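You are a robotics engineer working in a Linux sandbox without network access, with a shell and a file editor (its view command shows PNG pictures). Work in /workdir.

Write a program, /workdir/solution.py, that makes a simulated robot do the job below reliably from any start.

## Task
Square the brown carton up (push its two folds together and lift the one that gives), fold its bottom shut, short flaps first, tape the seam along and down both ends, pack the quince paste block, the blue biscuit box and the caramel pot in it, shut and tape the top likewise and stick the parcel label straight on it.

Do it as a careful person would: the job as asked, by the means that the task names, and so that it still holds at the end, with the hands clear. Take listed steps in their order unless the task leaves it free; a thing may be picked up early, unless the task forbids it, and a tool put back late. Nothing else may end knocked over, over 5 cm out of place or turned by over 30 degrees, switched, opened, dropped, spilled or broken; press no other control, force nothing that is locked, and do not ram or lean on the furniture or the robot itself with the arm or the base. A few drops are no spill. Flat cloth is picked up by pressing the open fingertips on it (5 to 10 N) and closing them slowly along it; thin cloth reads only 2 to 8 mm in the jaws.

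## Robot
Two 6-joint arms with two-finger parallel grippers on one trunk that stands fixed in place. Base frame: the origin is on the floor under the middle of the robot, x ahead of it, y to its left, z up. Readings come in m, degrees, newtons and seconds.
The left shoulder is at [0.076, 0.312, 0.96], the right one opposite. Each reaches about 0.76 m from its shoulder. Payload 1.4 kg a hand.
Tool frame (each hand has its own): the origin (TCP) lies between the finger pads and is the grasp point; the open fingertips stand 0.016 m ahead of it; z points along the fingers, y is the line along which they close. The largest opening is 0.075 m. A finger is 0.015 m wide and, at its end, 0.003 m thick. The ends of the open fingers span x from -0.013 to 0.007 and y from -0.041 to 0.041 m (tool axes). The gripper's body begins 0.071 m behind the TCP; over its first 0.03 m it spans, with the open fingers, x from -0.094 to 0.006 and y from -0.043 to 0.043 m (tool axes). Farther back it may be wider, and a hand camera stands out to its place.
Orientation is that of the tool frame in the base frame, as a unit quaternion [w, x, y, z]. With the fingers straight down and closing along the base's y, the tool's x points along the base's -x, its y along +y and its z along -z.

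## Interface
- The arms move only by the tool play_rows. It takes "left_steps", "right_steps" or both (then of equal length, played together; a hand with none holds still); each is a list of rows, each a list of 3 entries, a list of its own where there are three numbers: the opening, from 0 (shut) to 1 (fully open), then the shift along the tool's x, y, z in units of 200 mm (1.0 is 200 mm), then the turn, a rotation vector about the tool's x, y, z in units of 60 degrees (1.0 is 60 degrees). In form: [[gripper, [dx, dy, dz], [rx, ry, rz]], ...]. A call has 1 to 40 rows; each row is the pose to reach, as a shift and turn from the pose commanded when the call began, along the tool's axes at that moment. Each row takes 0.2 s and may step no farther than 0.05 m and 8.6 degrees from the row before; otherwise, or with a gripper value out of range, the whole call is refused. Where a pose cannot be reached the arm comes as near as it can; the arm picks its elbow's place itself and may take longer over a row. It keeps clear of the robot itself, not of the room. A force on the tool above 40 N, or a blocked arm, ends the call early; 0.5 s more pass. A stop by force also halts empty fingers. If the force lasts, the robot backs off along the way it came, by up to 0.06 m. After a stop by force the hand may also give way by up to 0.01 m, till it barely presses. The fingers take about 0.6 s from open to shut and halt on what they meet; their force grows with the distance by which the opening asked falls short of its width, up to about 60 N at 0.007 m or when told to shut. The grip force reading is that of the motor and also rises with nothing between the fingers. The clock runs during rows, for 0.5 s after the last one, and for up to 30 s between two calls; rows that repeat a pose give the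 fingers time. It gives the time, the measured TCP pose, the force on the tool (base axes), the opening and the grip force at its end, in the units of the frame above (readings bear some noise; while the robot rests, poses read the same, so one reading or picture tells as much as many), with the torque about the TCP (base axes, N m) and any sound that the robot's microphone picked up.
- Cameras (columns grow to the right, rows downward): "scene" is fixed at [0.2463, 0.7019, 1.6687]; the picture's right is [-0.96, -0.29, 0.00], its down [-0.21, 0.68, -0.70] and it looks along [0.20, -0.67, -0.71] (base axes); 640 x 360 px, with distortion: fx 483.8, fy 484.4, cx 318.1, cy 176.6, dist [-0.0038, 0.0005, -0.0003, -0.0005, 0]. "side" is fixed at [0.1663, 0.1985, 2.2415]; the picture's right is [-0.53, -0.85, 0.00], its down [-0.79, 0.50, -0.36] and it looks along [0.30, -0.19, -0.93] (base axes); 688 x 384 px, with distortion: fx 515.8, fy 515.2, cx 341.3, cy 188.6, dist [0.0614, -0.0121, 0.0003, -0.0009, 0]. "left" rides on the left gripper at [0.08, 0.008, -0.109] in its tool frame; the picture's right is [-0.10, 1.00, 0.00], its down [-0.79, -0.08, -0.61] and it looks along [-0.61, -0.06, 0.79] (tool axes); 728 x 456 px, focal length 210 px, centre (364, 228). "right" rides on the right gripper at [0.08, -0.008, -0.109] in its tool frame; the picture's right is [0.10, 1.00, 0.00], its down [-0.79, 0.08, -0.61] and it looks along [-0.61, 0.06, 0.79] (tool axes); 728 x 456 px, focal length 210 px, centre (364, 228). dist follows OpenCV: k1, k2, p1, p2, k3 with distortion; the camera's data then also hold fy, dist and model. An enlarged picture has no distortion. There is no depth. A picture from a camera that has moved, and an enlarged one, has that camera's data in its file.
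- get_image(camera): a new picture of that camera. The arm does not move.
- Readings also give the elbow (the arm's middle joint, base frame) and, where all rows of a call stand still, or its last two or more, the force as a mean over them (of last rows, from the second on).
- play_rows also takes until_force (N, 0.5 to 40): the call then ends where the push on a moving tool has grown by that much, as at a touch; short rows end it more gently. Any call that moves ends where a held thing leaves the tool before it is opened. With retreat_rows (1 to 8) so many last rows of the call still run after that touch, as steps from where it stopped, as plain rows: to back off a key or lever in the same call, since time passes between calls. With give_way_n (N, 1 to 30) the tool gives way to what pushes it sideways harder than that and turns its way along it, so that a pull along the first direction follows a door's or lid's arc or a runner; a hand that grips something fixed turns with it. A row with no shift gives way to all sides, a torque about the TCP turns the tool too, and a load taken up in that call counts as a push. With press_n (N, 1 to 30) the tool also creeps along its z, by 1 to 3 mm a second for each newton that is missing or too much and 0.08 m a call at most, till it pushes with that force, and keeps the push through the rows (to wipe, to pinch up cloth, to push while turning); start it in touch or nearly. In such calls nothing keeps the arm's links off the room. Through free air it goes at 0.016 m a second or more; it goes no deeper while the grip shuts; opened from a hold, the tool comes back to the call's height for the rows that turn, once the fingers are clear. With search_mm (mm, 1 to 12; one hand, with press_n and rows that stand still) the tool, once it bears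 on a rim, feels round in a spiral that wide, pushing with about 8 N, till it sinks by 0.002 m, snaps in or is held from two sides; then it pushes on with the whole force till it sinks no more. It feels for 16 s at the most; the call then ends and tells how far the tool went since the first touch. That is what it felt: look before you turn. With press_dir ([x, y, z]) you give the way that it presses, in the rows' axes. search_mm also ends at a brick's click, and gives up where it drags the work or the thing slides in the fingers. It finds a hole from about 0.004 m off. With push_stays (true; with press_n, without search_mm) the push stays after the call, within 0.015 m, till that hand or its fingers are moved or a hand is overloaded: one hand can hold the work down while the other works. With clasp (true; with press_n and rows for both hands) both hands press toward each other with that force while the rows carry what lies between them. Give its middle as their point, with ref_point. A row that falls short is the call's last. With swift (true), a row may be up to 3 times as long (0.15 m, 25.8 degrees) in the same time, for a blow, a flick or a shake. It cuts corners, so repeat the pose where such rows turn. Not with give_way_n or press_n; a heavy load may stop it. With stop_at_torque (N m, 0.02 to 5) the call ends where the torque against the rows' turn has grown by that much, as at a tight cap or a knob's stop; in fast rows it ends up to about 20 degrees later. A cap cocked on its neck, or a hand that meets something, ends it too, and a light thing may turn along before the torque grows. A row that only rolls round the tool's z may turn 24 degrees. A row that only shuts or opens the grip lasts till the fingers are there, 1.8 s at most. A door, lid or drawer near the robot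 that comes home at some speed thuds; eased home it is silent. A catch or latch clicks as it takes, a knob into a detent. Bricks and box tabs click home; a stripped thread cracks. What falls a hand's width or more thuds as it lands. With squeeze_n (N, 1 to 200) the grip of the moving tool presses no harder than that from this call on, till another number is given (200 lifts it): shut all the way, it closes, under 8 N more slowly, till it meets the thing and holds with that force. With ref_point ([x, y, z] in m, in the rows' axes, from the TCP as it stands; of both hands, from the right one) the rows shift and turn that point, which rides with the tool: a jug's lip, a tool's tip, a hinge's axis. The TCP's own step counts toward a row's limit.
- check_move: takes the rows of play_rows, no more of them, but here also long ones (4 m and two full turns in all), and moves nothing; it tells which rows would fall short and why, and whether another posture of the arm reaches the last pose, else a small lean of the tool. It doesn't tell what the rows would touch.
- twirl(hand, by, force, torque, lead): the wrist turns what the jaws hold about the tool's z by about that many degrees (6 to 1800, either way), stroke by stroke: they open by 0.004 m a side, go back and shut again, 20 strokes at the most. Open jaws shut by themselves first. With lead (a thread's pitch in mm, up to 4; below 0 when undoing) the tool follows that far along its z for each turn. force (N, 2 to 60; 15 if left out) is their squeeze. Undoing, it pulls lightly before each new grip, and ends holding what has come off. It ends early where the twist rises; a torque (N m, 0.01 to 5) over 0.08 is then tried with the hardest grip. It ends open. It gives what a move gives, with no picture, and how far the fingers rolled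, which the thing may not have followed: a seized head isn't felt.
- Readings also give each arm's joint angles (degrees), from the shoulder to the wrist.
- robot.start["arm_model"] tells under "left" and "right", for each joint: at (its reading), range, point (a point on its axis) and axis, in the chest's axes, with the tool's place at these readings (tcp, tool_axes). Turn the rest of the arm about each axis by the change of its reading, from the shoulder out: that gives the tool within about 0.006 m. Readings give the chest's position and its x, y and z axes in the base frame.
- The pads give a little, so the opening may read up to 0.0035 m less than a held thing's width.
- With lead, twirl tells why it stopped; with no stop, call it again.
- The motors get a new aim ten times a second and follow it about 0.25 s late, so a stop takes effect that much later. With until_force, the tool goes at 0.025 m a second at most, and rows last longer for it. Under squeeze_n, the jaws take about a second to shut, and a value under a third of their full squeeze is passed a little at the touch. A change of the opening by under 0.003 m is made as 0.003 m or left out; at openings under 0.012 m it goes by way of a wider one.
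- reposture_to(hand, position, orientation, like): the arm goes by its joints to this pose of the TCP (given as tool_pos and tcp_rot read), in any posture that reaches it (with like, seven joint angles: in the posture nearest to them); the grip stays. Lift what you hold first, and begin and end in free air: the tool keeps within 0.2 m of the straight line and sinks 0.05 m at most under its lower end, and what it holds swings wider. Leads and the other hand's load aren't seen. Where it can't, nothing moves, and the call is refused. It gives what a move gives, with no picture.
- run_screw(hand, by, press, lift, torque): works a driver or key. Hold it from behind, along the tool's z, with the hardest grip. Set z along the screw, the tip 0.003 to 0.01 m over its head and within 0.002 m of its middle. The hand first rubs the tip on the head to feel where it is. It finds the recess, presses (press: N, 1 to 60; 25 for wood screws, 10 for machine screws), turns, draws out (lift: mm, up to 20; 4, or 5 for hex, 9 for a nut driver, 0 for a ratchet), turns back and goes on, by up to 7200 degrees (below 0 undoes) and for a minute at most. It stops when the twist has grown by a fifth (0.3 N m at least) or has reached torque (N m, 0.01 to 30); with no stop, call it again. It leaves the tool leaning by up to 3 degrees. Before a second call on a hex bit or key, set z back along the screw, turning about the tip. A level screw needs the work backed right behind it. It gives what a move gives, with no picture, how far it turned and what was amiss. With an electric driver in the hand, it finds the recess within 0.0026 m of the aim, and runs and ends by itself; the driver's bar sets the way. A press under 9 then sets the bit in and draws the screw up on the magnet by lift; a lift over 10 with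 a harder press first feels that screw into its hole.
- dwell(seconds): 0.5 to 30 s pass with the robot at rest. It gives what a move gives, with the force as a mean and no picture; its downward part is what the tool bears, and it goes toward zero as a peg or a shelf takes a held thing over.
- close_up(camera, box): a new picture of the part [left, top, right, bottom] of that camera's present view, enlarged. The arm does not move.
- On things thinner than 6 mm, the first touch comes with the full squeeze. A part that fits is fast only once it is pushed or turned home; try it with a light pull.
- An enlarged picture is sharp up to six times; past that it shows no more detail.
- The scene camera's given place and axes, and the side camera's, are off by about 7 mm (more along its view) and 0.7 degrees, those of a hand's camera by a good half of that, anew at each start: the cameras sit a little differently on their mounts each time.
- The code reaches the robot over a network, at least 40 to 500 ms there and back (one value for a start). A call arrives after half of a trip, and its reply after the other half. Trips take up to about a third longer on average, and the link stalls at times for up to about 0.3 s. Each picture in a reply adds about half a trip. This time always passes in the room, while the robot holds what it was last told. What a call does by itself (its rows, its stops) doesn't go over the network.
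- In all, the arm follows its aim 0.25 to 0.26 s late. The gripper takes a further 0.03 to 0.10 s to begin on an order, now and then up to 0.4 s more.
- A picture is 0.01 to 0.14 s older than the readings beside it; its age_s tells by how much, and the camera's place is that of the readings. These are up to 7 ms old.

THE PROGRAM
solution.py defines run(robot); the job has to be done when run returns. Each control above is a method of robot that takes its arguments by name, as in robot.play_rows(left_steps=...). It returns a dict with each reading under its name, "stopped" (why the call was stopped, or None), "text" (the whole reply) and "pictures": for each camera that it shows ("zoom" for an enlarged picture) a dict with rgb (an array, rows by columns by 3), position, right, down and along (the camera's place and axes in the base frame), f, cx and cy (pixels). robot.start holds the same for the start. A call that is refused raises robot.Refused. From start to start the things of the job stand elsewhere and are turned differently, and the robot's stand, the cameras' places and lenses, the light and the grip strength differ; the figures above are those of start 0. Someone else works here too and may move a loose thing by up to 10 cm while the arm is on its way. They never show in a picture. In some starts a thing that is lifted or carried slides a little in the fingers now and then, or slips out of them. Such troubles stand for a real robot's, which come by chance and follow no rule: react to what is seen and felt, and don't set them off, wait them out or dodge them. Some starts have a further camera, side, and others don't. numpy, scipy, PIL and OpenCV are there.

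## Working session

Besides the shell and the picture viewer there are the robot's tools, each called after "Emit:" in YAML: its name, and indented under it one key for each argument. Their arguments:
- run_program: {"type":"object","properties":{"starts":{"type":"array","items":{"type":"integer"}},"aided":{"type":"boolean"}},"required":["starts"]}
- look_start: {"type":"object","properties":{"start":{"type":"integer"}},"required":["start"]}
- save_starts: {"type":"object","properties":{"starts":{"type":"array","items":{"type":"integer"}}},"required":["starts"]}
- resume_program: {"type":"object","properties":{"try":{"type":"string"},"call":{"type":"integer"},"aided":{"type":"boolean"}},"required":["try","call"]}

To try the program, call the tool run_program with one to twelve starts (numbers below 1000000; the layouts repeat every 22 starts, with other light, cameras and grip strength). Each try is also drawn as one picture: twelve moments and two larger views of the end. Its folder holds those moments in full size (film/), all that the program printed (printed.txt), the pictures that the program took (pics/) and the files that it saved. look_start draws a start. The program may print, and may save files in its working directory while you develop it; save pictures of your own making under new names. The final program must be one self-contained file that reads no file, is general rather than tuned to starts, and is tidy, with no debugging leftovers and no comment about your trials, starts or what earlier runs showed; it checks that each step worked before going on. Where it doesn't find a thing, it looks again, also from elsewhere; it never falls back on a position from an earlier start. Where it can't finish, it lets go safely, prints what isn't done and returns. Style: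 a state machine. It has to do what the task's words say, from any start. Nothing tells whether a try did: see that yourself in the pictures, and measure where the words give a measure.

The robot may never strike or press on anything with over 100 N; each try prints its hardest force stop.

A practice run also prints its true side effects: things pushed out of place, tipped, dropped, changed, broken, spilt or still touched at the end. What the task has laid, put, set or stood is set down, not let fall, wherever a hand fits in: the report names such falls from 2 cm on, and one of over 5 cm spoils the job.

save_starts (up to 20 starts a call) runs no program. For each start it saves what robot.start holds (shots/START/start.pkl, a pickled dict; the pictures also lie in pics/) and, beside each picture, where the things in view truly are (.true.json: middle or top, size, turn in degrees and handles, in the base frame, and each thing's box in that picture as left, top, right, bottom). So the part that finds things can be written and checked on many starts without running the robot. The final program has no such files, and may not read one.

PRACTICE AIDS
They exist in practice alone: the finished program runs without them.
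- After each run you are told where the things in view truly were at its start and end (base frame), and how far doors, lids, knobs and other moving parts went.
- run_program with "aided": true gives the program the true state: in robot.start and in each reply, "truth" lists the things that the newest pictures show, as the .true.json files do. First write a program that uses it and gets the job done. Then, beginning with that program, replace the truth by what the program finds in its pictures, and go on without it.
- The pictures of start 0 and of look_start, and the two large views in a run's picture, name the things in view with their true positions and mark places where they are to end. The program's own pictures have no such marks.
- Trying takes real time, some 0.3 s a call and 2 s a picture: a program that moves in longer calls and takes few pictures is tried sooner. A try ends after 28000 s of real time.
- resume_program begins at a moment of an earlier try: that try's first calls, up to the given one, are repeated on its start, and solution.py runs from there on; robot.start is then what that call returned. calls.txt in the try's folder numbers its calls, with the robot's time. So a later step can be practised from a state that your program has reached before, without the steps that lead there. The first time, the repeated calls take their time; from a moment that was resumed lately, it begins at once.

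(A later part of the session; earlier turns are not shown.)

```bash
cd /workdir/src; cat h_square.py i_flaps.py
```

```text
# ================================================================ squaring the carton up


def drag_flat(scene):
    """Slides the flat carton to the opening spot under the fingertips of both hands."""
    rig, start, goal = scene.rig, scene.tube, opening_spot(scene)
    corner = vec(goal[0], min(start[1] + 0.02, goal[1]), *goal[2:])

    def hands(x, up=0.0, force=None):
        tips = {h: apply(on_table(x), (0, y, 0.01 + up)) for h, y in (("left", 0.135), ("right", -0.1))}
        return {h: rig.order(h, at_point(p, aim(toward(heading(p - arm_base(h)), 62), -Z)), force) for h, p in tips.items()}
    rig.travel({h: 0 for h in HANDS}, **hands(start, 0.08))
    scene.confirm_carton(HANDS)
    way = [hands(a + s * (b - a), 0, min(4, 100 * s * norm((b - a)[:2])) * toward(heading(b - a)) - 7 * Z)
           for a, b in ((start, corner), (corner, goal)) for s in np.linspace(0, 1, 4)]
    rig.go(hands(start), *way, hands(goal), hands(goal, 0.08), step=0.015)
    scene.tube = goal


def square_up(scene):
    """Pushes the folds together, lifts the right one, and leans the tube so far past square that it springs back to square."""
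    rig, F = scene.rig, on_table(scene.tube)
    ex, ey, rest = F[:3, 0], F[:3, 1], scene.tube[3]
    left_fold, hinge = apply(F, (0, 0.175, 0)), apply(F, (0, -0.035, CARD))

    def leaning(degrees):
        return aim(sind(degrees) * ey - cosd(degrees) * Z, -ex)

    def corner(a):
        return hinge + SHORT * (sind(a) * Z - cosd(a) * ey)

    def notch(a, width, behind):
        """The upper fingertip lies on the top wall and the lower one behind the corner."""
        return at_point(corner(a) + behind * ey + CARD * Z, leaning(np.interp(a, (95, 135), (36, 8))), vec(0, width / 2, 0.016))

    def pushing(a, width, ahead, down):
        return {"left": rig.order("left", L, -ahead * ey - 4 * Z), "right": rig.order("right", notch(a, width, min(0.037, 1.24 * width)), ahead * ey - down * Z)}

    def held_fold():
        return apply(rig.tool("left"), (0, 0.003, 0.016)) - 0.003 * ey

    def reached(width):
        """The corner's angle, from the length of the diagonal between the hands."""
        span = apply(rig.tool("right"), (0, width / 2, 0.016)) - min(0.037, 1.24 * width) * ey - CARD * Z - held_fold()
        return math.degrees(math.acos(np.clip(((span @ ey) ** 2 + span[2] ** 2 - LONG ** 2 - SHORT ** 2) / (2 * LONG * SHORT), -1, 1)))

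    L = at_point(left_fold + 0.003 * ey, leaning(-36), vec(0, 0.003, 0.016))
    R = at_point(corner(rest) - 0.01 * ey - 0.008 * Z, leaning(36), vec(0, -0.009, 0.016))

    def beside(gap, up):
        return {"left": shifted(L, gap * ey + up * Z), "right": shifted(R, -gap * ey + up * Z)}
    rig.travel({"left": 0, "right": 0.012}, **beside(0.02, 0.05))
    scene.confirm_carton(HANDS)
    rig.go(beside(0.02, -0.008), beside(-0.005, -0.012), step=0.008)
    L, R = (shifted(T, (rig.tool(h) - T)[2, 3] * Z) for h, T in zip(HANDS, (L, R)))
    lifting = ((8, 0), (9, 0.002), (14, 0.008), (14, 0.016), (14, 0.026), (12, 0.04), (9, 0.06), (7, 0.08))
    rig.go(*[{"left": rig.order("left", L, -push * ey - 4 * Z),
              "right": rig.order("right", shifted(R, up * Z + (SHORT - math.sqrt(SHORT ** 2 - up ** 2)) * ey), push * ey + 0.5 * Z)}
             for push, up in lifting], pushing(48, 0.012, 6, 1.5), step=0.006)
    print('   lifted %.0f'%reached(0.012))
    if reached(0.012) < 25:
        raise Trouble("the folds don't give")
    hinge = hinge + ey * ((held_fold() - hinge) @ ey - LONG)
    rig.go(*[{**pushing(a, width, ahead, down), "width": {"right": width}} for a, width, ahead, down in
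             ((54, 0.028, 6, 3), (70, 0.035, 5, 3.5), (82, 0.041, 4.5, 5))], step=0.008)
    print('   85: %.0f'%reached(0.041))
    L = turned(L, ex, -9, apply(L, TIP))
    for ahead in (5, 6.5, 8, 10):
        rig.go(pushing(101, 0.05, ahead, 1.2 * ahead), step=0.008, widths={"right": 0.05})
        print('   101: %.0f'%reached(0.05))
        if reached(0.05) > 96:
            break
    else:
        raise Trouble("the tube doesn't go past square")
    hinge = hinge + ey * ((held_fold() - hinge) @ ey - LONG)
    rig.go(pushing(101, 0.05, 3, 15), step=0.01)
    L = rig.tool("left")
    rig.move("left", shifted(L, 0.02 * ey + 0.015 * Z), shifted(L, 0.06 * ey + 0.06 * Z), shifted(L, 0.08 * ey + 0.16 * Z))

    def pressing(a, down, ahead=0.0):
        return rig.order("right", notch(a, 0.075, 0.037), ahead * ey - down * Z)
    rig.move("right", *[pressing(a, np.interp(a, (95, 110, 140), (15, 11, 6)), np.interp(a, (95, 110), (3, 0))) for a in np.linspace(105, 138, 6)],
             step=0.01, width=0.075)
    rig.wait(20)
    rig.move("right", *[pressing(a, 3) for a in np.linspace(130, 92, 6)], shifted(pressing(92, 0), 0.06 * Z), step=0.01)
    scene.tube = vec(*scene.tube[:3], 90)


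def stand_up(scene):
    """Takes the tube by its upper bottom flap and stands it bottom up on the packing spot."""
    rig, square = scene.rig, scene.tube[3]
    C = on_table(scene.tube) @ FLAT_TO_TUBE
    hinge = flap_frame("back", "bottom", 0, square)[0]
    E = pose((*packing_spot(scene)[:2], TABLE + FLAP + HIGH / 2), rot(Y, 90)) @ pose((0, -hinge[1] / 2, 0))
    corners = np.concatenate(panels(np.eye(4), square, {}))

    def hand(s, clear, approach):
        F = pose(blend(C, E, s)[:3, 3], rot(Z, -s * s * scene.tube[2]) @ C[:3, :3] @ rot(Y, 90 * s))
        F = shifted(F, (TABLE + clear - apply(F, corners)[:, 2].min()) * Z)
        G = pose(hinge - 0.037 * X - 0.015 * Y, aim(toward(approach), cross(toward(approach), Z)))
        return F @ turned(G, Y, max(18 - 90 * s, sind(90 * s) - 8 * cosd(90 * s)), hinge)
    approach = max(range(30, 56, 3), key=lambda a: rig.comfort("right", hand(0, -0.012, a) @ pose(-0.07 * Z), *[hand(s, 0.02, a) for s in (0, 0.3, 0.6, 1)]))
    P = hand(0, 0, approach)
    A = shifted(P, -0.012 * Z)
    before = rig.eased("right", A @ pose(-0.08 * Z))
    rig.travel({"right": 0.045}, right=[shifted(before, 0.12 * Z), before])
    scene.confirm_carton(["right"])
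    rig.move("right", A, step=0.015)
    rig.settle(right=A)
    rig.jaws(15, right=0)
    if rig.opening("right") < 0.001:
        raise Trouble("the flap is not in the jaws")
    rig.move("right", P, *[hand(s, 0.025, approach) for s in np.linspace(0.1, 1, 10)], step=0.02, turn=6, carrying=True)
    rig.move("right", hand(1, 0.005, approach), hand(1, -0.003, approach), step=0.008)
    scene.tube, scene.box = None, vec(*packing_spot(scene), square, *UPRIGHT)
    rig.jaws(right=0.03)
    rig.move("right", rig.eased("right", rig.cmd["right"] @ pose(-0.085 * Z)))


# ================================================================ folding the flaps
# All in the rim frame. A flap's angle is 0 upright and 90 shut; let go, it springs back by nearly half.

STRAIGHT_EDGE, SLOPED_EDGE = vec(0.006, 0, 0.016), vec(-0.011, 0, 0.016)   # the fingertips' two corners
HOOKING_TIP = STRAIGHT_EDGE + 0.018 * Y


def lean_axes(along, across, camera):
    """Fingers that point down, leaning along and across the seam, with the camera at this heading."""
    return aim(vec(math.tan(math.radians(along)), math.tan(math.radians(across)), -1), toward(camera))


def flap_normal(out, a):
    return cosd(a) * out + sind(a) * Z


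def on_flap(out, a, along, off=0.0):
    """A point off the outer face of the flap on the side `out`, so far along from its hinge."""
    hinge = out * (LONG + CARD) / 2 - 0.004 * Z if out[0] else out * (SHORT + CARD) / 2
    return hinge + along * (cosd(a) * Z - sind(a) * out) + (CARD / 2 + off) * flap_normal(out, a)


def from_end(hand, lean):
    s = side_of(hand)
    return rot(X, -lean) @ aim((-s * sind(60), 0, -cosd(60)), s * X)


def arrive(scene, widths, **poses):
    """Brings the hands down to their poses, making sure on the way that the carton is still in its place."""
    rig = scene.rig
    rig.travel(widths, **{h: [rig.eased(h, shifted(T, up * Z)) for up in (0.1, 0.06)] for h, T in poses.items()})
    scene.confirm_carton(list(poses))
    poses = {h: rig.eased(h, T) for h, T in poses.items()}
    rig.go(poses, step=0.015)
    rig.settle(**poses)


def bend_outward(scene, flaps, most, forces):
    """Each hand pushes a flap outward, against the other's push; flaps gives for each its side, its angle and the hand's axes."""
    rig, W = scene.rig, scene.rim()

    def bending(share, off=0.0, force=0.0, up=0.0):
        stage = {}
        for h, (out, first, R) in flaps.items():
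            a = first - share * (first + most)
            T = at_point(on_flap(out, a, 0.054, -0.009 - off) + up * Z, R)
            stage[h] = rig.order(h, W @ T, force * W[:3, :3] @ flap_normal(out, a - 12 * sind(2 * a)))
        return stage
    arrive(scene, {h: 0 for h in HANDS}, **bending(0, 0.02))
    rig.go(*[bending(s, 0, np.interp(s, (0, 0.2, 1), forces)) for s in np.linspace(0, 1, 7)], step=0.008)
    rig.go(bending(0.8), bending(0.45), bending(0.35, 0.005, up=0.07), step=0.012)


def spread_long_flaps(scene):
    """A long flap that leans inward would bar the short ones' way."""
    bend_outward(scene, {"left": (-Y, scene.box[4], lean_axes(-42, 0, 0)), "right": (Y, scene.box[6], lean_axes(42, 0, 180))}, 25, (2, 3, 4))
    scene.box[[4, 6]] = -3


def flare_short_flaps(scene):
    """Makes room for the hand that packs."""
    bend_outward(scene, {h: (side_of(h) * X, scene.box[6 - side_of(h)], lean_axes(-17 * side_of(h), -20, 90 + 16 * side_of(h))) for h in HANDS},
                 78, (2, 4, 5))
    scene.box[[5, 7]] = -34


def fold_short_flaps(scene):
    """The inner finger of each hand folds a short flap; the jaws end astride the far long flap."""
    rig, W = scene.rig, scene.rim()
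    first = {"left": scene.box[5], "right": scene.box[7]}

    def folding(share, off=0.0, push=1.0):
        stage = {}
        for h in HANDS:
            out, R, a = side_of(h) * X, from_end(h, 15), first[h] + share * (105 - first[h])
            point = vec(np.interp(a, (20, 60), (-0.011, 0.006)), np.sign(R[1, 1]) * 0.039, 0.016)
            T = W @ at_point(on_flap(out, a, np.interp(a, (0, 30, 90), (0.052, 0.058, 0.048)), off) - 0.034 * Y, R, point)
            force = push * np.interp(a, (first[h], first[h] + 15, 105), (2, 4.5, 5.5))
            stage[h] = rig.order(h, T, -force * W[:3, :3] @ flap_normal(out, a - 15 * sind(2 * min(a, 90))), point)
        return stage
    arrive(scene, {h: 0.075 for h in HANDS}, **folding(0, 0.02, 0))
    rig.go(*map(folding, np.linspace(0, 1, 10)), step=0.008, turn=4, squeeze_n=20)
    heights = [apply(inv(W) @ rig.tool(h), STRAIGHT_EDGE)[2] for h in HANDS]
    print('   shorts', fm(1000 * np.array(heights)))
    if max(heights) > 0.03:
        raise Trouble("a short flap doesn't go down")


def fold_first_long_flap(scene):
    """Leans the far long flap over the short ones, hands it over to the left fingers and presses it shut."""
    rig, W = scene.rig, scene.rim()

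    def astride(hand, lean, up, x=0.06, force=0.0):
        p = -Y * (SHORT + CARD) / 2 + side_of(hand) * x * X + up * (rot(X, -lean) @ Z)
        return rig.order(hand, W @ at_point(p, from_end(hand, lean), STRAIGHT_EDGE), -force * Z)

    def pressing(a, lean, force=0.0):
        R = rot(X, -lean) @ aim((-1, 0, -1), X)
        point = vec(0.006, -np.sign(R[1, 1]) * 0.017, 0.016)
        return rig.order("left", W @ at_point(on_flap(-Y, a, 0.05) + 0.03 * X, R, point), -force * Z, point)
    rig.go(*[{**{h: astride(h, lean, up, force=5) for h in HANDS}, "width": {h: width for h in HANDS}}
             for lean, up, width in ((28, -0.006, 0.035), (48, 0, 0.016))], step=0.008, turn=4)
    rig.move("right", astride("right", 52, 0.004, force=6), width=0, step=0.008, squeeze_n=25)
    rig.jaws(right=0)
    if rig.opening("right") < 0.001:
        raise Trouble("the long flap is not in the jaws")
    rig.move("left", astride("left", 46, 0.022, 0.065), astride("left", 44, 0.04, 0.135), width=0.02, step=0.01)
    over = shifted(pressing(46, 5), 0.012 * Z)
    rig.move("left", shifted(astride("left", 30, 0.045, 0.135), 0.04 * Z), shifted(over, 0.03 * Z), over, width=0.034, step=0.02)
    rig.settle(left=over)
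    rig.move("left", pressing(46, 5, 2), pressing(50, 5, 7), step=0.008)
    rig.move("right", astride("right", 50, 0.022, 0.065), astride("right", 48, 0.04, 0.135),
             shifted(astride("right", 40, 0.045, 0.14), 0.05 * Z), width=0.02, step=0.01)
    rig.move("left", pressing(62, 3, 10), pressing(76, 0, 11), pressing(90, -6, 14), step=0.008)
    rig.wait(3)
    rig.move("left", pressing(85, -4), pressing(55, 0), shifted(pressing(45, 0), 0.06 * Z), step=0.012)
    scene.box[4:] = ONE_FOLDED


def flap_pinch(a):
    """The right hand's pose on the left long flap, which leans by this angle."""
    return turned(pose((-0.085, 0.072, 0.04), lean_axes(40, 0, 180)), X, a, vec(0, 0.072, 0))


def on_left_flap(a):
    """The left hand over that flap: one fingertip lies on it, the other is hooked behind its edge."""
    return at_point(on_flap(Y, a, 0.05) + 0.01 * X, aim(toward(-35, 47), -Z), HOOKING_TIP)


def slide_way(scene, spot):
    """The carton's poses on its way to a spot; it stays near the robot as long as it can."""
    here, change = scene.box[:3], spot - scene.box[:3]
    return [rim_frame(here + change * (s ** 4 if change[0] > 0 else s, s, s), scene.legs) for s in np.linspace(0.1, 1, 10)]


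def carry_by_flap(scene, spot, G):
    """Slides and turns the carton to a spot with the grip G on the upright long flap on its left, and keeps hold of that."""
    rig, W, goal = scene.rig, scene.rim(), rim_frame(spot, scene.legs)
    before = rig.eased("right", W @ G @ pose(-0.075 * Z))
    rig.travel({"right": 0.04}, right=[rig.eased("right", shifted(before, 0.05 * Z)), before])
    scene.confirm_carton(["right"])
    rig.move("right", W @ G, step=0.015)
    rig.settle(right=W @ G)
    rig.jaws(40, right=0)
    if rig.opening("right") < 0.001:
        raise Trouble("the flap is not in the jaws")
    rig.move("right", *[T @ G for T in slide_way(scene, spot)], step=0.02, turn=6, carrying=True)
    rig.settle(right=goal @ G)
    scene.box = vec(*spot, *scene.box[3:])


def fold_second_long_flap(scene):
    """Leans the flap that the right hand holds, hands it over to the left fingers and presses it shut."""
    rig, W = scene.rig, scene.rim()

    def pressing(a, force=0.0, up=0.0):
        return rig.order("left", shifted(W @ on_left_flap(a), up * Z), -force * Z, HOOKING_TIP)
    rig.move("right", *[rig.order("right", W @ flap_pinch(a), -min(8, 4 + a / 8) * Z) for a in np.linspace(scene.box[6], 42, 6)], step=0.01, turn=4)
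    slid = apply(rig.tool("right") @ inv(flap_pinch(0)), on_flap(Y, 0, 0.05)) - apply(W, on_flap(Y, 41, 0.05))
    print('slid', fm(1000 * slid))
    W = shifted(W, (slid @ W[:3, 1]) * W[:3, 1])
    over = pressing(41, up=slid[2] + 0.016)
    rig.travel({"left": 0.036}, left=[rig.eased("left", shifted(over, 0.06 * Z - 0.03 * W[:3, 0] + 0.03 * W[:3, 1])), over])
    rig.settle(left=over)
    rig.move("left", pressing(41, 2), pressing(45, 8), step=0.008)
    rig.move("right", W @ flap_pinch(42), step=0.01)
    rig.jaws(right=0.014)
    rig.move("right", *[rig.eased("right", W @ shifted(flap_pinch(41), d)) for d in (vec(-0.025, -0.004, 0.008), vec(-0.06, -0.015, 0.025), vec(-0.06, -0.05, 0.07))], step=0.012)
    rig.move("left", pressing(58, 10), pressing(76, 11), pressing(90, 14), step=0.008)
    rig.wait(3)
    rig.move("left", pressing(85), pressing(55), pressing(45, up=0.06), step=0.012)
    scene.box[4:] = FOLDED
```

```bash
cd /workdir/src; cat j_tape.py k_pack.py l_label.py
```

```text
# ================================================================ taping

RIDING = ROLLER + CARD / 2
GUN_BALLS = vec((0, 0, 0, 0.03), (-0.014, 0.02, 0, 0.028), (-0.109, 0.058, 0, 0.06))


def over_seam(x, y, z, toward_heading, pitch):
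    return at_point((x, y, z), aim(toward(toward_heading, pitch), -Z), STRAIGHT_EDGE)


def taping_spot(scene):
    """Where both hands can work on the carton, clear of the feeder and well on the table.

    Only at one distance and bearing from its shoulder can the right arm lead the gun from the far wall to the near one."""
    rig, blocks = scene.rig, scene.obstacles(GUN)
    distance, bearing = (0.39, -28) if scene.legs else (0.445, -26)

    def spot(azimuth):
        return vec(*(arm_base("right") + distance * toward(azimuth))[:2], azimuth + bearing)

    def merit(x):
        W = rim_frame(x, scene.legs)
        left = rig.comfort("left", W @ on_left_flap(90), W @ over_seam(-0.055, 0, 0, -12, 50))
        gap = min(clearance(W @ gun_at(0.14, -0.045, 80), GUN_BALLS, blocks),
                  *(clearance(T, CARTON_BALLS, blocks) - 0.01 for T in slide_way(scene, x)))
        return min(10, 9 + left / 3, 200 * (scene.support(x) - 0.075), 400 * gap) - abs(x[1] + 0.18)
    x = max(map(spot, range(0, 37, 2)), key=merit)
    print('   spot', fm(x, 2), '%.1f' % merit(x))
    return x


class Gun:
    """The tape gun in the right hand; moves put its roller at (x, z) over the seam, with the handle at a rise."""

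    def __init__(self, scene):
        self.scene, self.rig = scene, scene.rig
        self.grip, self.bias, self.W = GUN_GRIP, np.zeros(3), scene.rim()

    def fetch(self):
        rig = self.rig
        S, self.grip = take(self.scene, "right", GUN, lambda place: (on_table(place), GUN_ON_TABLE @ GUN_GRIP), 0.022, 200)
        if self.scene.gun_home is None:
            self.scene.gun_home = self.scene.places[GUN]
        self.grip = inv(S @ GUN_ON_TABLE) @ rig.tool("right")
        rig.load["right"] = (4.5 * Z, apply(inv(self.grip), (-0.115, 0.05, 0)))
        rig.move("right", *[rig.order("right", shifted(S @ GUN_ON_TABLE @ self.grip, up * Z)) for up in (0.03, 0.1, 0.2)], step=0.02, carrying=True)

    def follow(self):
        """Sees by the handle's end how the gun has slid in the jaws."""
        view, T = self.rig.look("right"), self.rig.tool("right") @ inv(self.grip)
        slid, votes = fit([view], lambda x: [([apply(T, HANDLE_END + x)], (RED,), (OTHER, TOP, WHITE, CARDBOARD, BLUE))],
                          np.zeros(3), (0.015, 0.003, 0.015), (50, 30, 15, 8, 4, 3))
        print(' slid', fm(1000 * slid, 1), votes, end='')
        if agreement(votes[0]) < 0.4 or slid[2] > 0.008:
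            raise Trouble("the gun has slipped")
        self.grip = pose((-slid[0], 0, -min(0, slid[2]))) @ self.grip

    def order(self, x, z, rise, push=(0, 0), aside=0.0):
        T, roller = self.W @ shifted(gun_at(x, z, rise), self.bias + aside * Y) @ self.grip, inv(self.grip)[:3, 3]
        return self.rig.order("right", T, self.W[:3, :3] @ vec(push[0], 0, push[1]), roller, 1.5)

    def roller(self):
        return (inv(self.W) @ self.rig.tool("right") @ inv(self.grip))[:3, 3]

    def to(self, x, z, rise, push=(0, 0), tries=1, step=0.006, **others):
        """Moves the roller and learns from where it gets to; along a push, the carton decides where that is."""
        for _ in range(tries):
            self.rig.go({"right": self.order(x, z, rise, push), **others}, step=step, turn=3, carrying=True)
            off = (vec(x, 0, z) - self.roller()) * (not push[0], 1, not push[1])
            print(' %.0f,%.0f' % (1000 * x, 1000 * z) + fm(1000 * self.roller()) + str(self.rig.heard.count('rip')), end='')
            self.bias = np.clip(self.bias + 0.7 * off, -0.035, 0.035)
            if np.abs(off).max() < 0.004:
                break

    def stick(self, place, direction, forces, **others):
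        """Presses harder and harder till the tape is heard to rip off its roll; returns a push that is enough."""
        before = self.rig.heard.count("rip")
        for force in forces:
            self.to(*place, force * vec(*direction), **others)
            if self.rig.heard.count("rip") > before:
                return (force + 1.5) * vec(*direction)
        raise Trouble("the tape doesn't stick")

    def put_back(self):
        rig, scene = self.rig, self.scene
        P = on_table(scene.gun_home) @ GUN_ON_TABLE @ self.grip
        rig.travel(carrying=True, right=rig.order("right", shifted(P, 0.16 * Z)))
        rig.move("right", rig.order("right", shifted(P, 0.02 * Z)), step=0.02)
        rig.load["right"] = None
        rig.move("right", shifted(P, -0.002 * Z), step=0.008)
        rig.jaws(right=0.055)
        rig.move("right", shifted(P, 0.05 * Z), rig.eased("right", shifted(P, 0.16 * Z)), step=0.02)
        scene.places[GUN], scene.gun_home = scene.gun_home, None


def hold_seam(scene, force=23):
    """Presses both long flaps shut with a left fingertip on either side of the seam."""
    rig, W = scene.rig, scene.rim()

    def holding(z, down, ahead=0.0):
        return rig.order("left", W @ over_seam(-0.055, 0, z, -12, 50), ahead * W[:3, 0] - down * Z, STRAIGHT_EDGE)
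    arrive(scene, {"left": 0.066}, left=holding(0.05, 0))
    rig.go(*[{"left": holding(z, down), "width": {"left": width}} for z, down, width in
             ((0.034, 0, 0.06), (0.03, 6, 0.052), (0.022, 12, 0.044), (0.012, 16, 0.036), (0.002, force, 0.03))], step=0.008, turn=4)
    print('   hold', fm(1000 * apply(inv(W) @ rig.tool('left'), STRAIGHT_EDGE)))
    return lambda ahead, z=0.002, down=force: holding(z, down, ahead)


def lay_tape(scene, gun, holding):
    """Rolls the tape up the far wall, along the seam and down the near wall, and cuts it."""
    rig, W, end = scene.rig, scene.rim(), LONG / 2 + CARD + ROLLER
    gun.W, rig.heard = W, []

    def anchor(z, down=0.0, x=0.0, y=0.058, back=0.0):
        return rig.order("left", W @ over_seam(x, y, z, -55, 32), -down * Z - back * W[:3, 0], STRAIGHT_EDGE)

    def roll_top(*places):
        for x in places:
            gun.to(x, RIDING, np.interp(x, (-0.09, 0.04), (45, 76)), (0, -11))
    rig.move("right", gun.order(0.15, 0.03, 64), gun.order(0.14, -0.04, 80), step=0.02)
    gun.follow()
    gun.to(0.13, -0.044, 80, tries=3)
    push = gun.stick((end, -0.044, 80), (-1, 0), (4, 6, 8, 10), left=holding(6))
    gun.to(end, -0.044, 80, push)
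    gun.to(end, -0.03, 80, push, 2)
    gun.W = shifted(gun.W, np.clip(gun.roller()[0] - end, -0.01, 0.01) * W[:3, 0])
    gun.to(end, -0.014, 80, push, 3)
    gun.to(end, -0.012, 80, (-1, 0), step=0.012, left=holding(0))
    gun.to(0.124, 0.022, 78, tries=2)
    gun.to(0.102, 0.022, 76, tries=3)
    roll_top(0.1, 0.08, 0.06, 0.045)
    rig.move("left", holding(0, down=2), holding(0, 0.03, 0), anchor(0.04, x=-0.08, y=0.09), step=0.015)
    rig.move("left", anchor(0.03), anchor(0.002), anchor(0.002, 16), width=0, step=0.015)
    gun.follow()
    roll_top(0.02, -0.01, -0.04, -0.07, -0.088)
    gun.W = shifted(gun.W, np.clip(gun.roller()[2] - RIDING, -0.008, 0.008) * Z)
    gun.bias = vec(-0.003, gun.bias[1] / 2, -0.006)
    gun.to(-0.1, 0.02, 45, step=0.012)
    gun.follow()
    gun.to(-0.129, 0.018, 45)
    gun.to(-0.126, -0.032, 44, tries=2)
    gun.to(-end + 0.002, -0.033, 44, (0.5, 0))
    push = gun.stick((-end, -0.032, 44), (1, 0), (2.5, 4, 5.5, 7, 8.5), left=anchor(0.002, 18, back=3))
    for z, tries in ((-0.026, 2), (-0.016, 3), (-0.035, 1), (-0.05, 2)):
        gun.to(-end, z, 44, push, tries)
    for rise in (52, 58, 64, 70):
        gun.to(-end, -0.05, rise, push)
        if "snap" in rig.heard:
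            break
    rig.go({"right": gun.order(-0.15, -0.04, 55), "left": anchor(0.002)}, {"right": gun.order(-0.14, 0.03, 45), "left": anchor(0.03)},
           {"left": anchor(0.06, x=-0.05, y=0.14)}, step=0.02)
    rig.move("right", gun.order(0, 0.04, 45, aside=-0.15))


def tape_seam(scene, gun):
    """Fetches the gun, tapes the seam while the left hand holds it shut, and puts the gun back."""
    gun.fetch()
    scene.rig.travel(carrying=True, right=gun.order(0.12, 0.03, 50, aside=-0.15))
    gun.follow()
    holding = hold_seam(scene)
    scene.box[4:] = SHUT
    seen = scene.fit_carton(scene.carton_views(["left"]), scene.box)[0]
    box_err(scene, '   held'); print('   seen', fm((seen - scene.box)[:3] * (1000, 1000, 1)))
    if norm((seen - scene.box)[:2]) > 0.009:
        scene.box[:3] = seen[:3]
    lay_tape(scene, gun, holding)
    print()
    gun.put_back()


def taped(scene, views):
    """Whether the pictures show tape all along the seam and down the near end."""
    W, near = scene.rim(), -LONG / 2 - CARD
    places = [(x, CARD / 2) for x in np.linspace(-0.092, 0.092, 10)] + [(near, z) for z in (-0.012, -0.028)]
    shares = []
    for x, z in places:
        patch = apply(W, [[(x, y, z) for y in np.linspace(-0.012, 0.012, 7)]])
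        facing = [view for view in views if z > 0 or apply(inv(W), view.T[:3, 3])[0] < near - 0.06]
        shares.append(max((np.mean(colour_at(view, view.project(patch)) == AMBER) for view in facing), default=0))
    print('   taped', fm(shares, 1))
    return min(shares) > 0.5


# ================================================================ turning the carton over and packing it

PACKING = {POT: (-0.066, 0.0), BISCUITS: (0.032, 0.0), QUINCE: (0.032, 0.042)}   # in this order: place along the seam, height above the floor


def sideways(hand, tip, inward, camera, tilt):
    """The pose whose fingers point inward and down by the tilt, as far as the wrist can swing."""
    T = at_point(tip, aim(inward, camera))
    for _ in range(3):
        ahead = unit((apply(T, WRIST_IN_TOOL) - arm_base(hand)) * (1, 1, 0))
        share = max(inward @ ahead, 0.12)
        z = math.sqrt(1 - share ** 2) * side_of(hand) * cross(ahead, Z) + share * ahead - max(math.tan(math.radians(tilt)), 0.3 * share) * Z
        T = at_point(tip, aim(z, camera), vec(-0.003, 0, 0.016))
    return T


def turn_over(scene):
    """Clasps the carton by its long walls, rolls it over in the air and sets it on its taped bottom."""
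    rig, depth, width = scene.rig, 0.066, 0.045
    x = packing_spot(scene)[0] + 0.01
    first, high, last = scene.rim() @ pose(-depth * Z), pose((0.43, 0, TABLE + 0.185)), pose((x, -0.07, TABLE + depth + CARD))

    def clasp(F, roll, tilt, push=6.0, gap=0.0):
        stage = {}
        for h in HANDS:
            out = side_of(h) * F[:3, 1]
            T = sideways(h, F[:3, 3] + (SHORT / 2 + CARD + gap) * out, -out, F[:3, :3] @ rot(Y, roll) @ X, tilt)
            stage[h] = rig.order(h, shifted(T, abs(T[:3, 1] @ out) * width / 2 * out), push * (0.08 * Z - out))
        return stage
    arrive(scene, {h: width for h in HANDS}, **clasp(first, 0, 7, 0, 0.022))
    rig.go(clasp(first, 0, 7, 0), clasp(first, 0, 7), step=0.008)
    rig.go(*[clasp(shifted(blend(first, high, s), 0.015 * sind(180 * s) * Z), 0, 7 - 7 * s) for s in np.linspace(0.1, 1, 10)], step=0.015)
    rig.go(*[clasp(high, roll, 0) for roll in range(10, 181, 10)], turn=6)
    rig.go(*[clasp(blend(high, shifted(last, 0.02 * Z), s), 180, 20 * s) for s in np.linspace(0.2, 1, 5)], step=0.015)
    rig.go(clasp(shifted(last, -0.003 * Z), 180, 20), step=0.006)
    rig.go(clasp(last, 180, 20, 0), clasp(last, 180, 20, 0, 0.025), step=0.008)
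    rig.go(clasp(shifted(last, 0.17 * Z), 180, 30, 0, 0.04))
    scene.box, scene.legs = vec(x, -0.07, 0, scene.box[3], *UPRIGHT), False


def shift_open_carton(scene, spot):
    """Slides the open carton to a spot by the middle of a long flap."""
    rig = scene.rig
    carry_by_flap(scene, spot, pose((0.01, 0.072, 0.052), lean_axes(30, 0, 180)))
    rig.jaws(right=0.03)
    rig.move("right", rig.eased("right", rig.cmd["right"] @ pose(-0.075 * Z)))


def pack(scene, name):
    """Takes a thing from the table and sets it down in the carton."""
    rig, (along, level) = scene.rig, PACKING[name]
    blocks = scene.obstacles(name) + open_carton(scene.rim())
    S, G = take(scene, "left", name, lambda place: next(iter(grasps(rig, name, place, [PACKING_TILT[name]], blocks)), None),
                KINDS[name].size[1], GOODS_SQUEEZE)

    def above(height):
        """The hand's pose with the thing so high over its place; higher up it keeps nearer to the middle."""
        x = along * np.interp(height + level, (0.02, 0.12), (1, 0.55))
        return rig.eased("left", scene.rim() @ pose((x, 0, 2 * CARD - HIGH + level + height)) @ G)
    over = above(0.19 - level)
    rig.move("left", *[rig.eased("left", shifted(S @ G, up * Z)) for up in (0.05, 0.2)], carrying=True)
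    rig.travel(carrying=True, left=over)
    rig.settle(left=over)
    scene.confirm_carton(["left"])
    rig.move("left", above(0.125 - level), above(0.075 - level), above(0.018), step=0.015, carrying=True)
    rig.settle(left=above(0.018))
    rig.move("left", shifted(rig.cmd["left"], -0.021 * Z), step=0.008)
    rig.jaws(left=0.072)
    rig.move("left", above(0.05), above(0.125 - level), over, step=0.02)
    del scene.places[name]
    kind, view = KINDS[name], rig.look("left")
    lid = [[(along + x, y, 2 * CARD - HIGH + level + kind.size[2]) for x in np.linspace(-0.4, 0.4, 9) * kind.size[0] for y in (-0.015, 0, 0.015)]]
    found = colour_at(view, view.project(apply(scene.rim(), lid)))
    print('   in', name, np.bincount(found.ravel(), minlength=9))


# ================================================================ the label
# In the label's own frame, whose x runs from the end that overhangs the feeder to the other.

LABEL_ON_TOP = pose((0, 0.025, CARD / 2))
PINCHING_HAND = hand_balls(0.035)


def label_pinch(swing, pitch, camera):
    """The hand with one finger over the label's end and one under it."""
    return at_point((-0.041, 0, 0), aim(toward(swing, pitch), camera * toward(swing + 90)))


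def on_feeder(scene):
    place = scene.places[LABEL]
    return placed(place[0], place[1], TABLE + 0.075, wrap(place[2], 180))


def label_grasp(scene, W):
    """The best way to bring the label to the carton at W, as (hand, swing, pitch, camera's side)."""
    rig, L, ways = scene.rig, on_feeder(scene), []
    carton = [block(W, (0, 0, -HIGH / 2), (LONG + 2 * CARD, SHORT + 2 * CARD, HIGH + CARD))]
    for hand, swing, pitch, camera in itertools.product(HANDS, range(-40, 41, 10), (10, 20, 30, 40), (1, -1)):
        P = L @ label_pinch(swing, pitch, camera)
        room = min(rig.room(hand, T) for T in (P, W @ LABEL_ON_TOP @ label_pinch(swing, 15, camera)))
        if room > 0:
            gap = min(clearance(P @ pose(-back * Z), PINCHING_HAND, carton + [TABLE_TOP]) for back in (0, 0.02, 0.04))
            ways.append((min(room, 1000 * gap - 5, 12 - abs(swing) / 8 - pitch / 10), hand, swing, pitch, camera))
    if not ways:
        raise Trouble("the label is out of reach")
    return max(ways)[1:]


def stick_label(scene):
    """One hand draws the label off its feeder and lays it on the carton; the other presses it down."""
    rig, W = scene.rig, scene.rim() @ LABEL_ON_TOP
    hand, swing, pitch, camera = label_grasp(scene, scene.rim())
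    other, L, G = HANDS[hand == "left"], on_feeder(scene), label_pinch(swing, pitch, camera)

    def holding(frame, x, z, pitch=pitch):
        return rig.eased(hand, frame @ shifted(label_pinch(swing, pitch, camera), vec(x, 0, z)))

    def pressing(x, z, force=0.0, y=0.0):
        return rig.order(other, W @ over_seam(x, y, z, -70 * side_of(other), 55), -force * Z, STRAIGHT_EDGE)
    before = L @ G @ pose(-0.04 * Z)
    rig.travel({hand: 0.035}, **{hand: [rig.eased(hand, shifted(before, up * Z)) for up in (0.14, 0.07)]})
    scene.confirm(LABEL, hand)
    rig.move(hand, before, step=0.02)
    rig.settle(**{hand: before})
    rig.move(hand, L @ G, step=0.01)
    rig.settle(**{hand: L @ G})
    rig.jaws(20, **{hand: 0})
    rig.move(hand, holding(L, -0.004, 0.012), holding(L, -0.02, 0.045), holding(L, -0.04, 0.135), step=0.012, carrying=True)
    rig.move(hand, holding(W, 0.012, 0.11, 10), holding(W, 0.012, 0.07, 10), carrying=True)
    rig.settle(**{hand: holding(W, 0.012, 0.07, 10)})
    if refine([rig.zoom(scene.overview, L[:3, 3], 0.12)], LABEL, scene.places[LABEL])[1] > 0.6:
        raise Trouble("the label is still on its feeder")
    rig.move(hand, holding(W, 0.008, 0.035, 10), holding(W, 0, 0.012, 15), step=0.006)
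    rig.settle(**{hand: holding(W, 0, 0.012, 15)})
    rig.travel({other: 0.03}, **{other: [pressing(0.026, 0.1), pressing(0.026, 0.03)]})
    rig.settle(**{other: pressing(0.026, 0.03)})
    rig.move(other, pressing(0.026, 0), pressing(0.026, 0, 8), step=0.008)
    rig.jaws(**{hand: 0.012})
    rig.move(hand, holding(W, -0.02, 0.012, 15), holding(W, -0.05, 0.018, 15), holding(W, -0.06, 0.1, 15), step=0.008)
    scene.home(hand)
    rig.move(other, *[pressing(x, z, force, y) for y in (0, 0.022, -0.022) for x, z, force in
                      ((0.03, 0.008, 0), (0.03, 0, 8), (-0.032, 0, 8), (-0.032, 0.015, 0))][1:], pressing(0, 0.08), step=0.01)


def label_on_top(scene, views):
    """By how much the label is askew on the carton, or None if it isn't seen there."""
    W, kind = scene.rim() @ LABEL_ON_TOP, KINDS[LABEL]
    x, votes = fit(views, lambda x: [(kind.at(W @ placed(x[0], x[1], -0.075, x[2]))[0], (WHITE,), (CARDBOARD, AMBER, OTHER))],
                   np.zeros(3), (0.02, 0.02, 15), (20, 12, 6, 3))
    print('   label', fm(x * (1000, 1000, 1), 1), '%.2f' % agreement(votes[0]))
    return abs(x[2]) if agreement(votes[0]) > 0.6 else None
```

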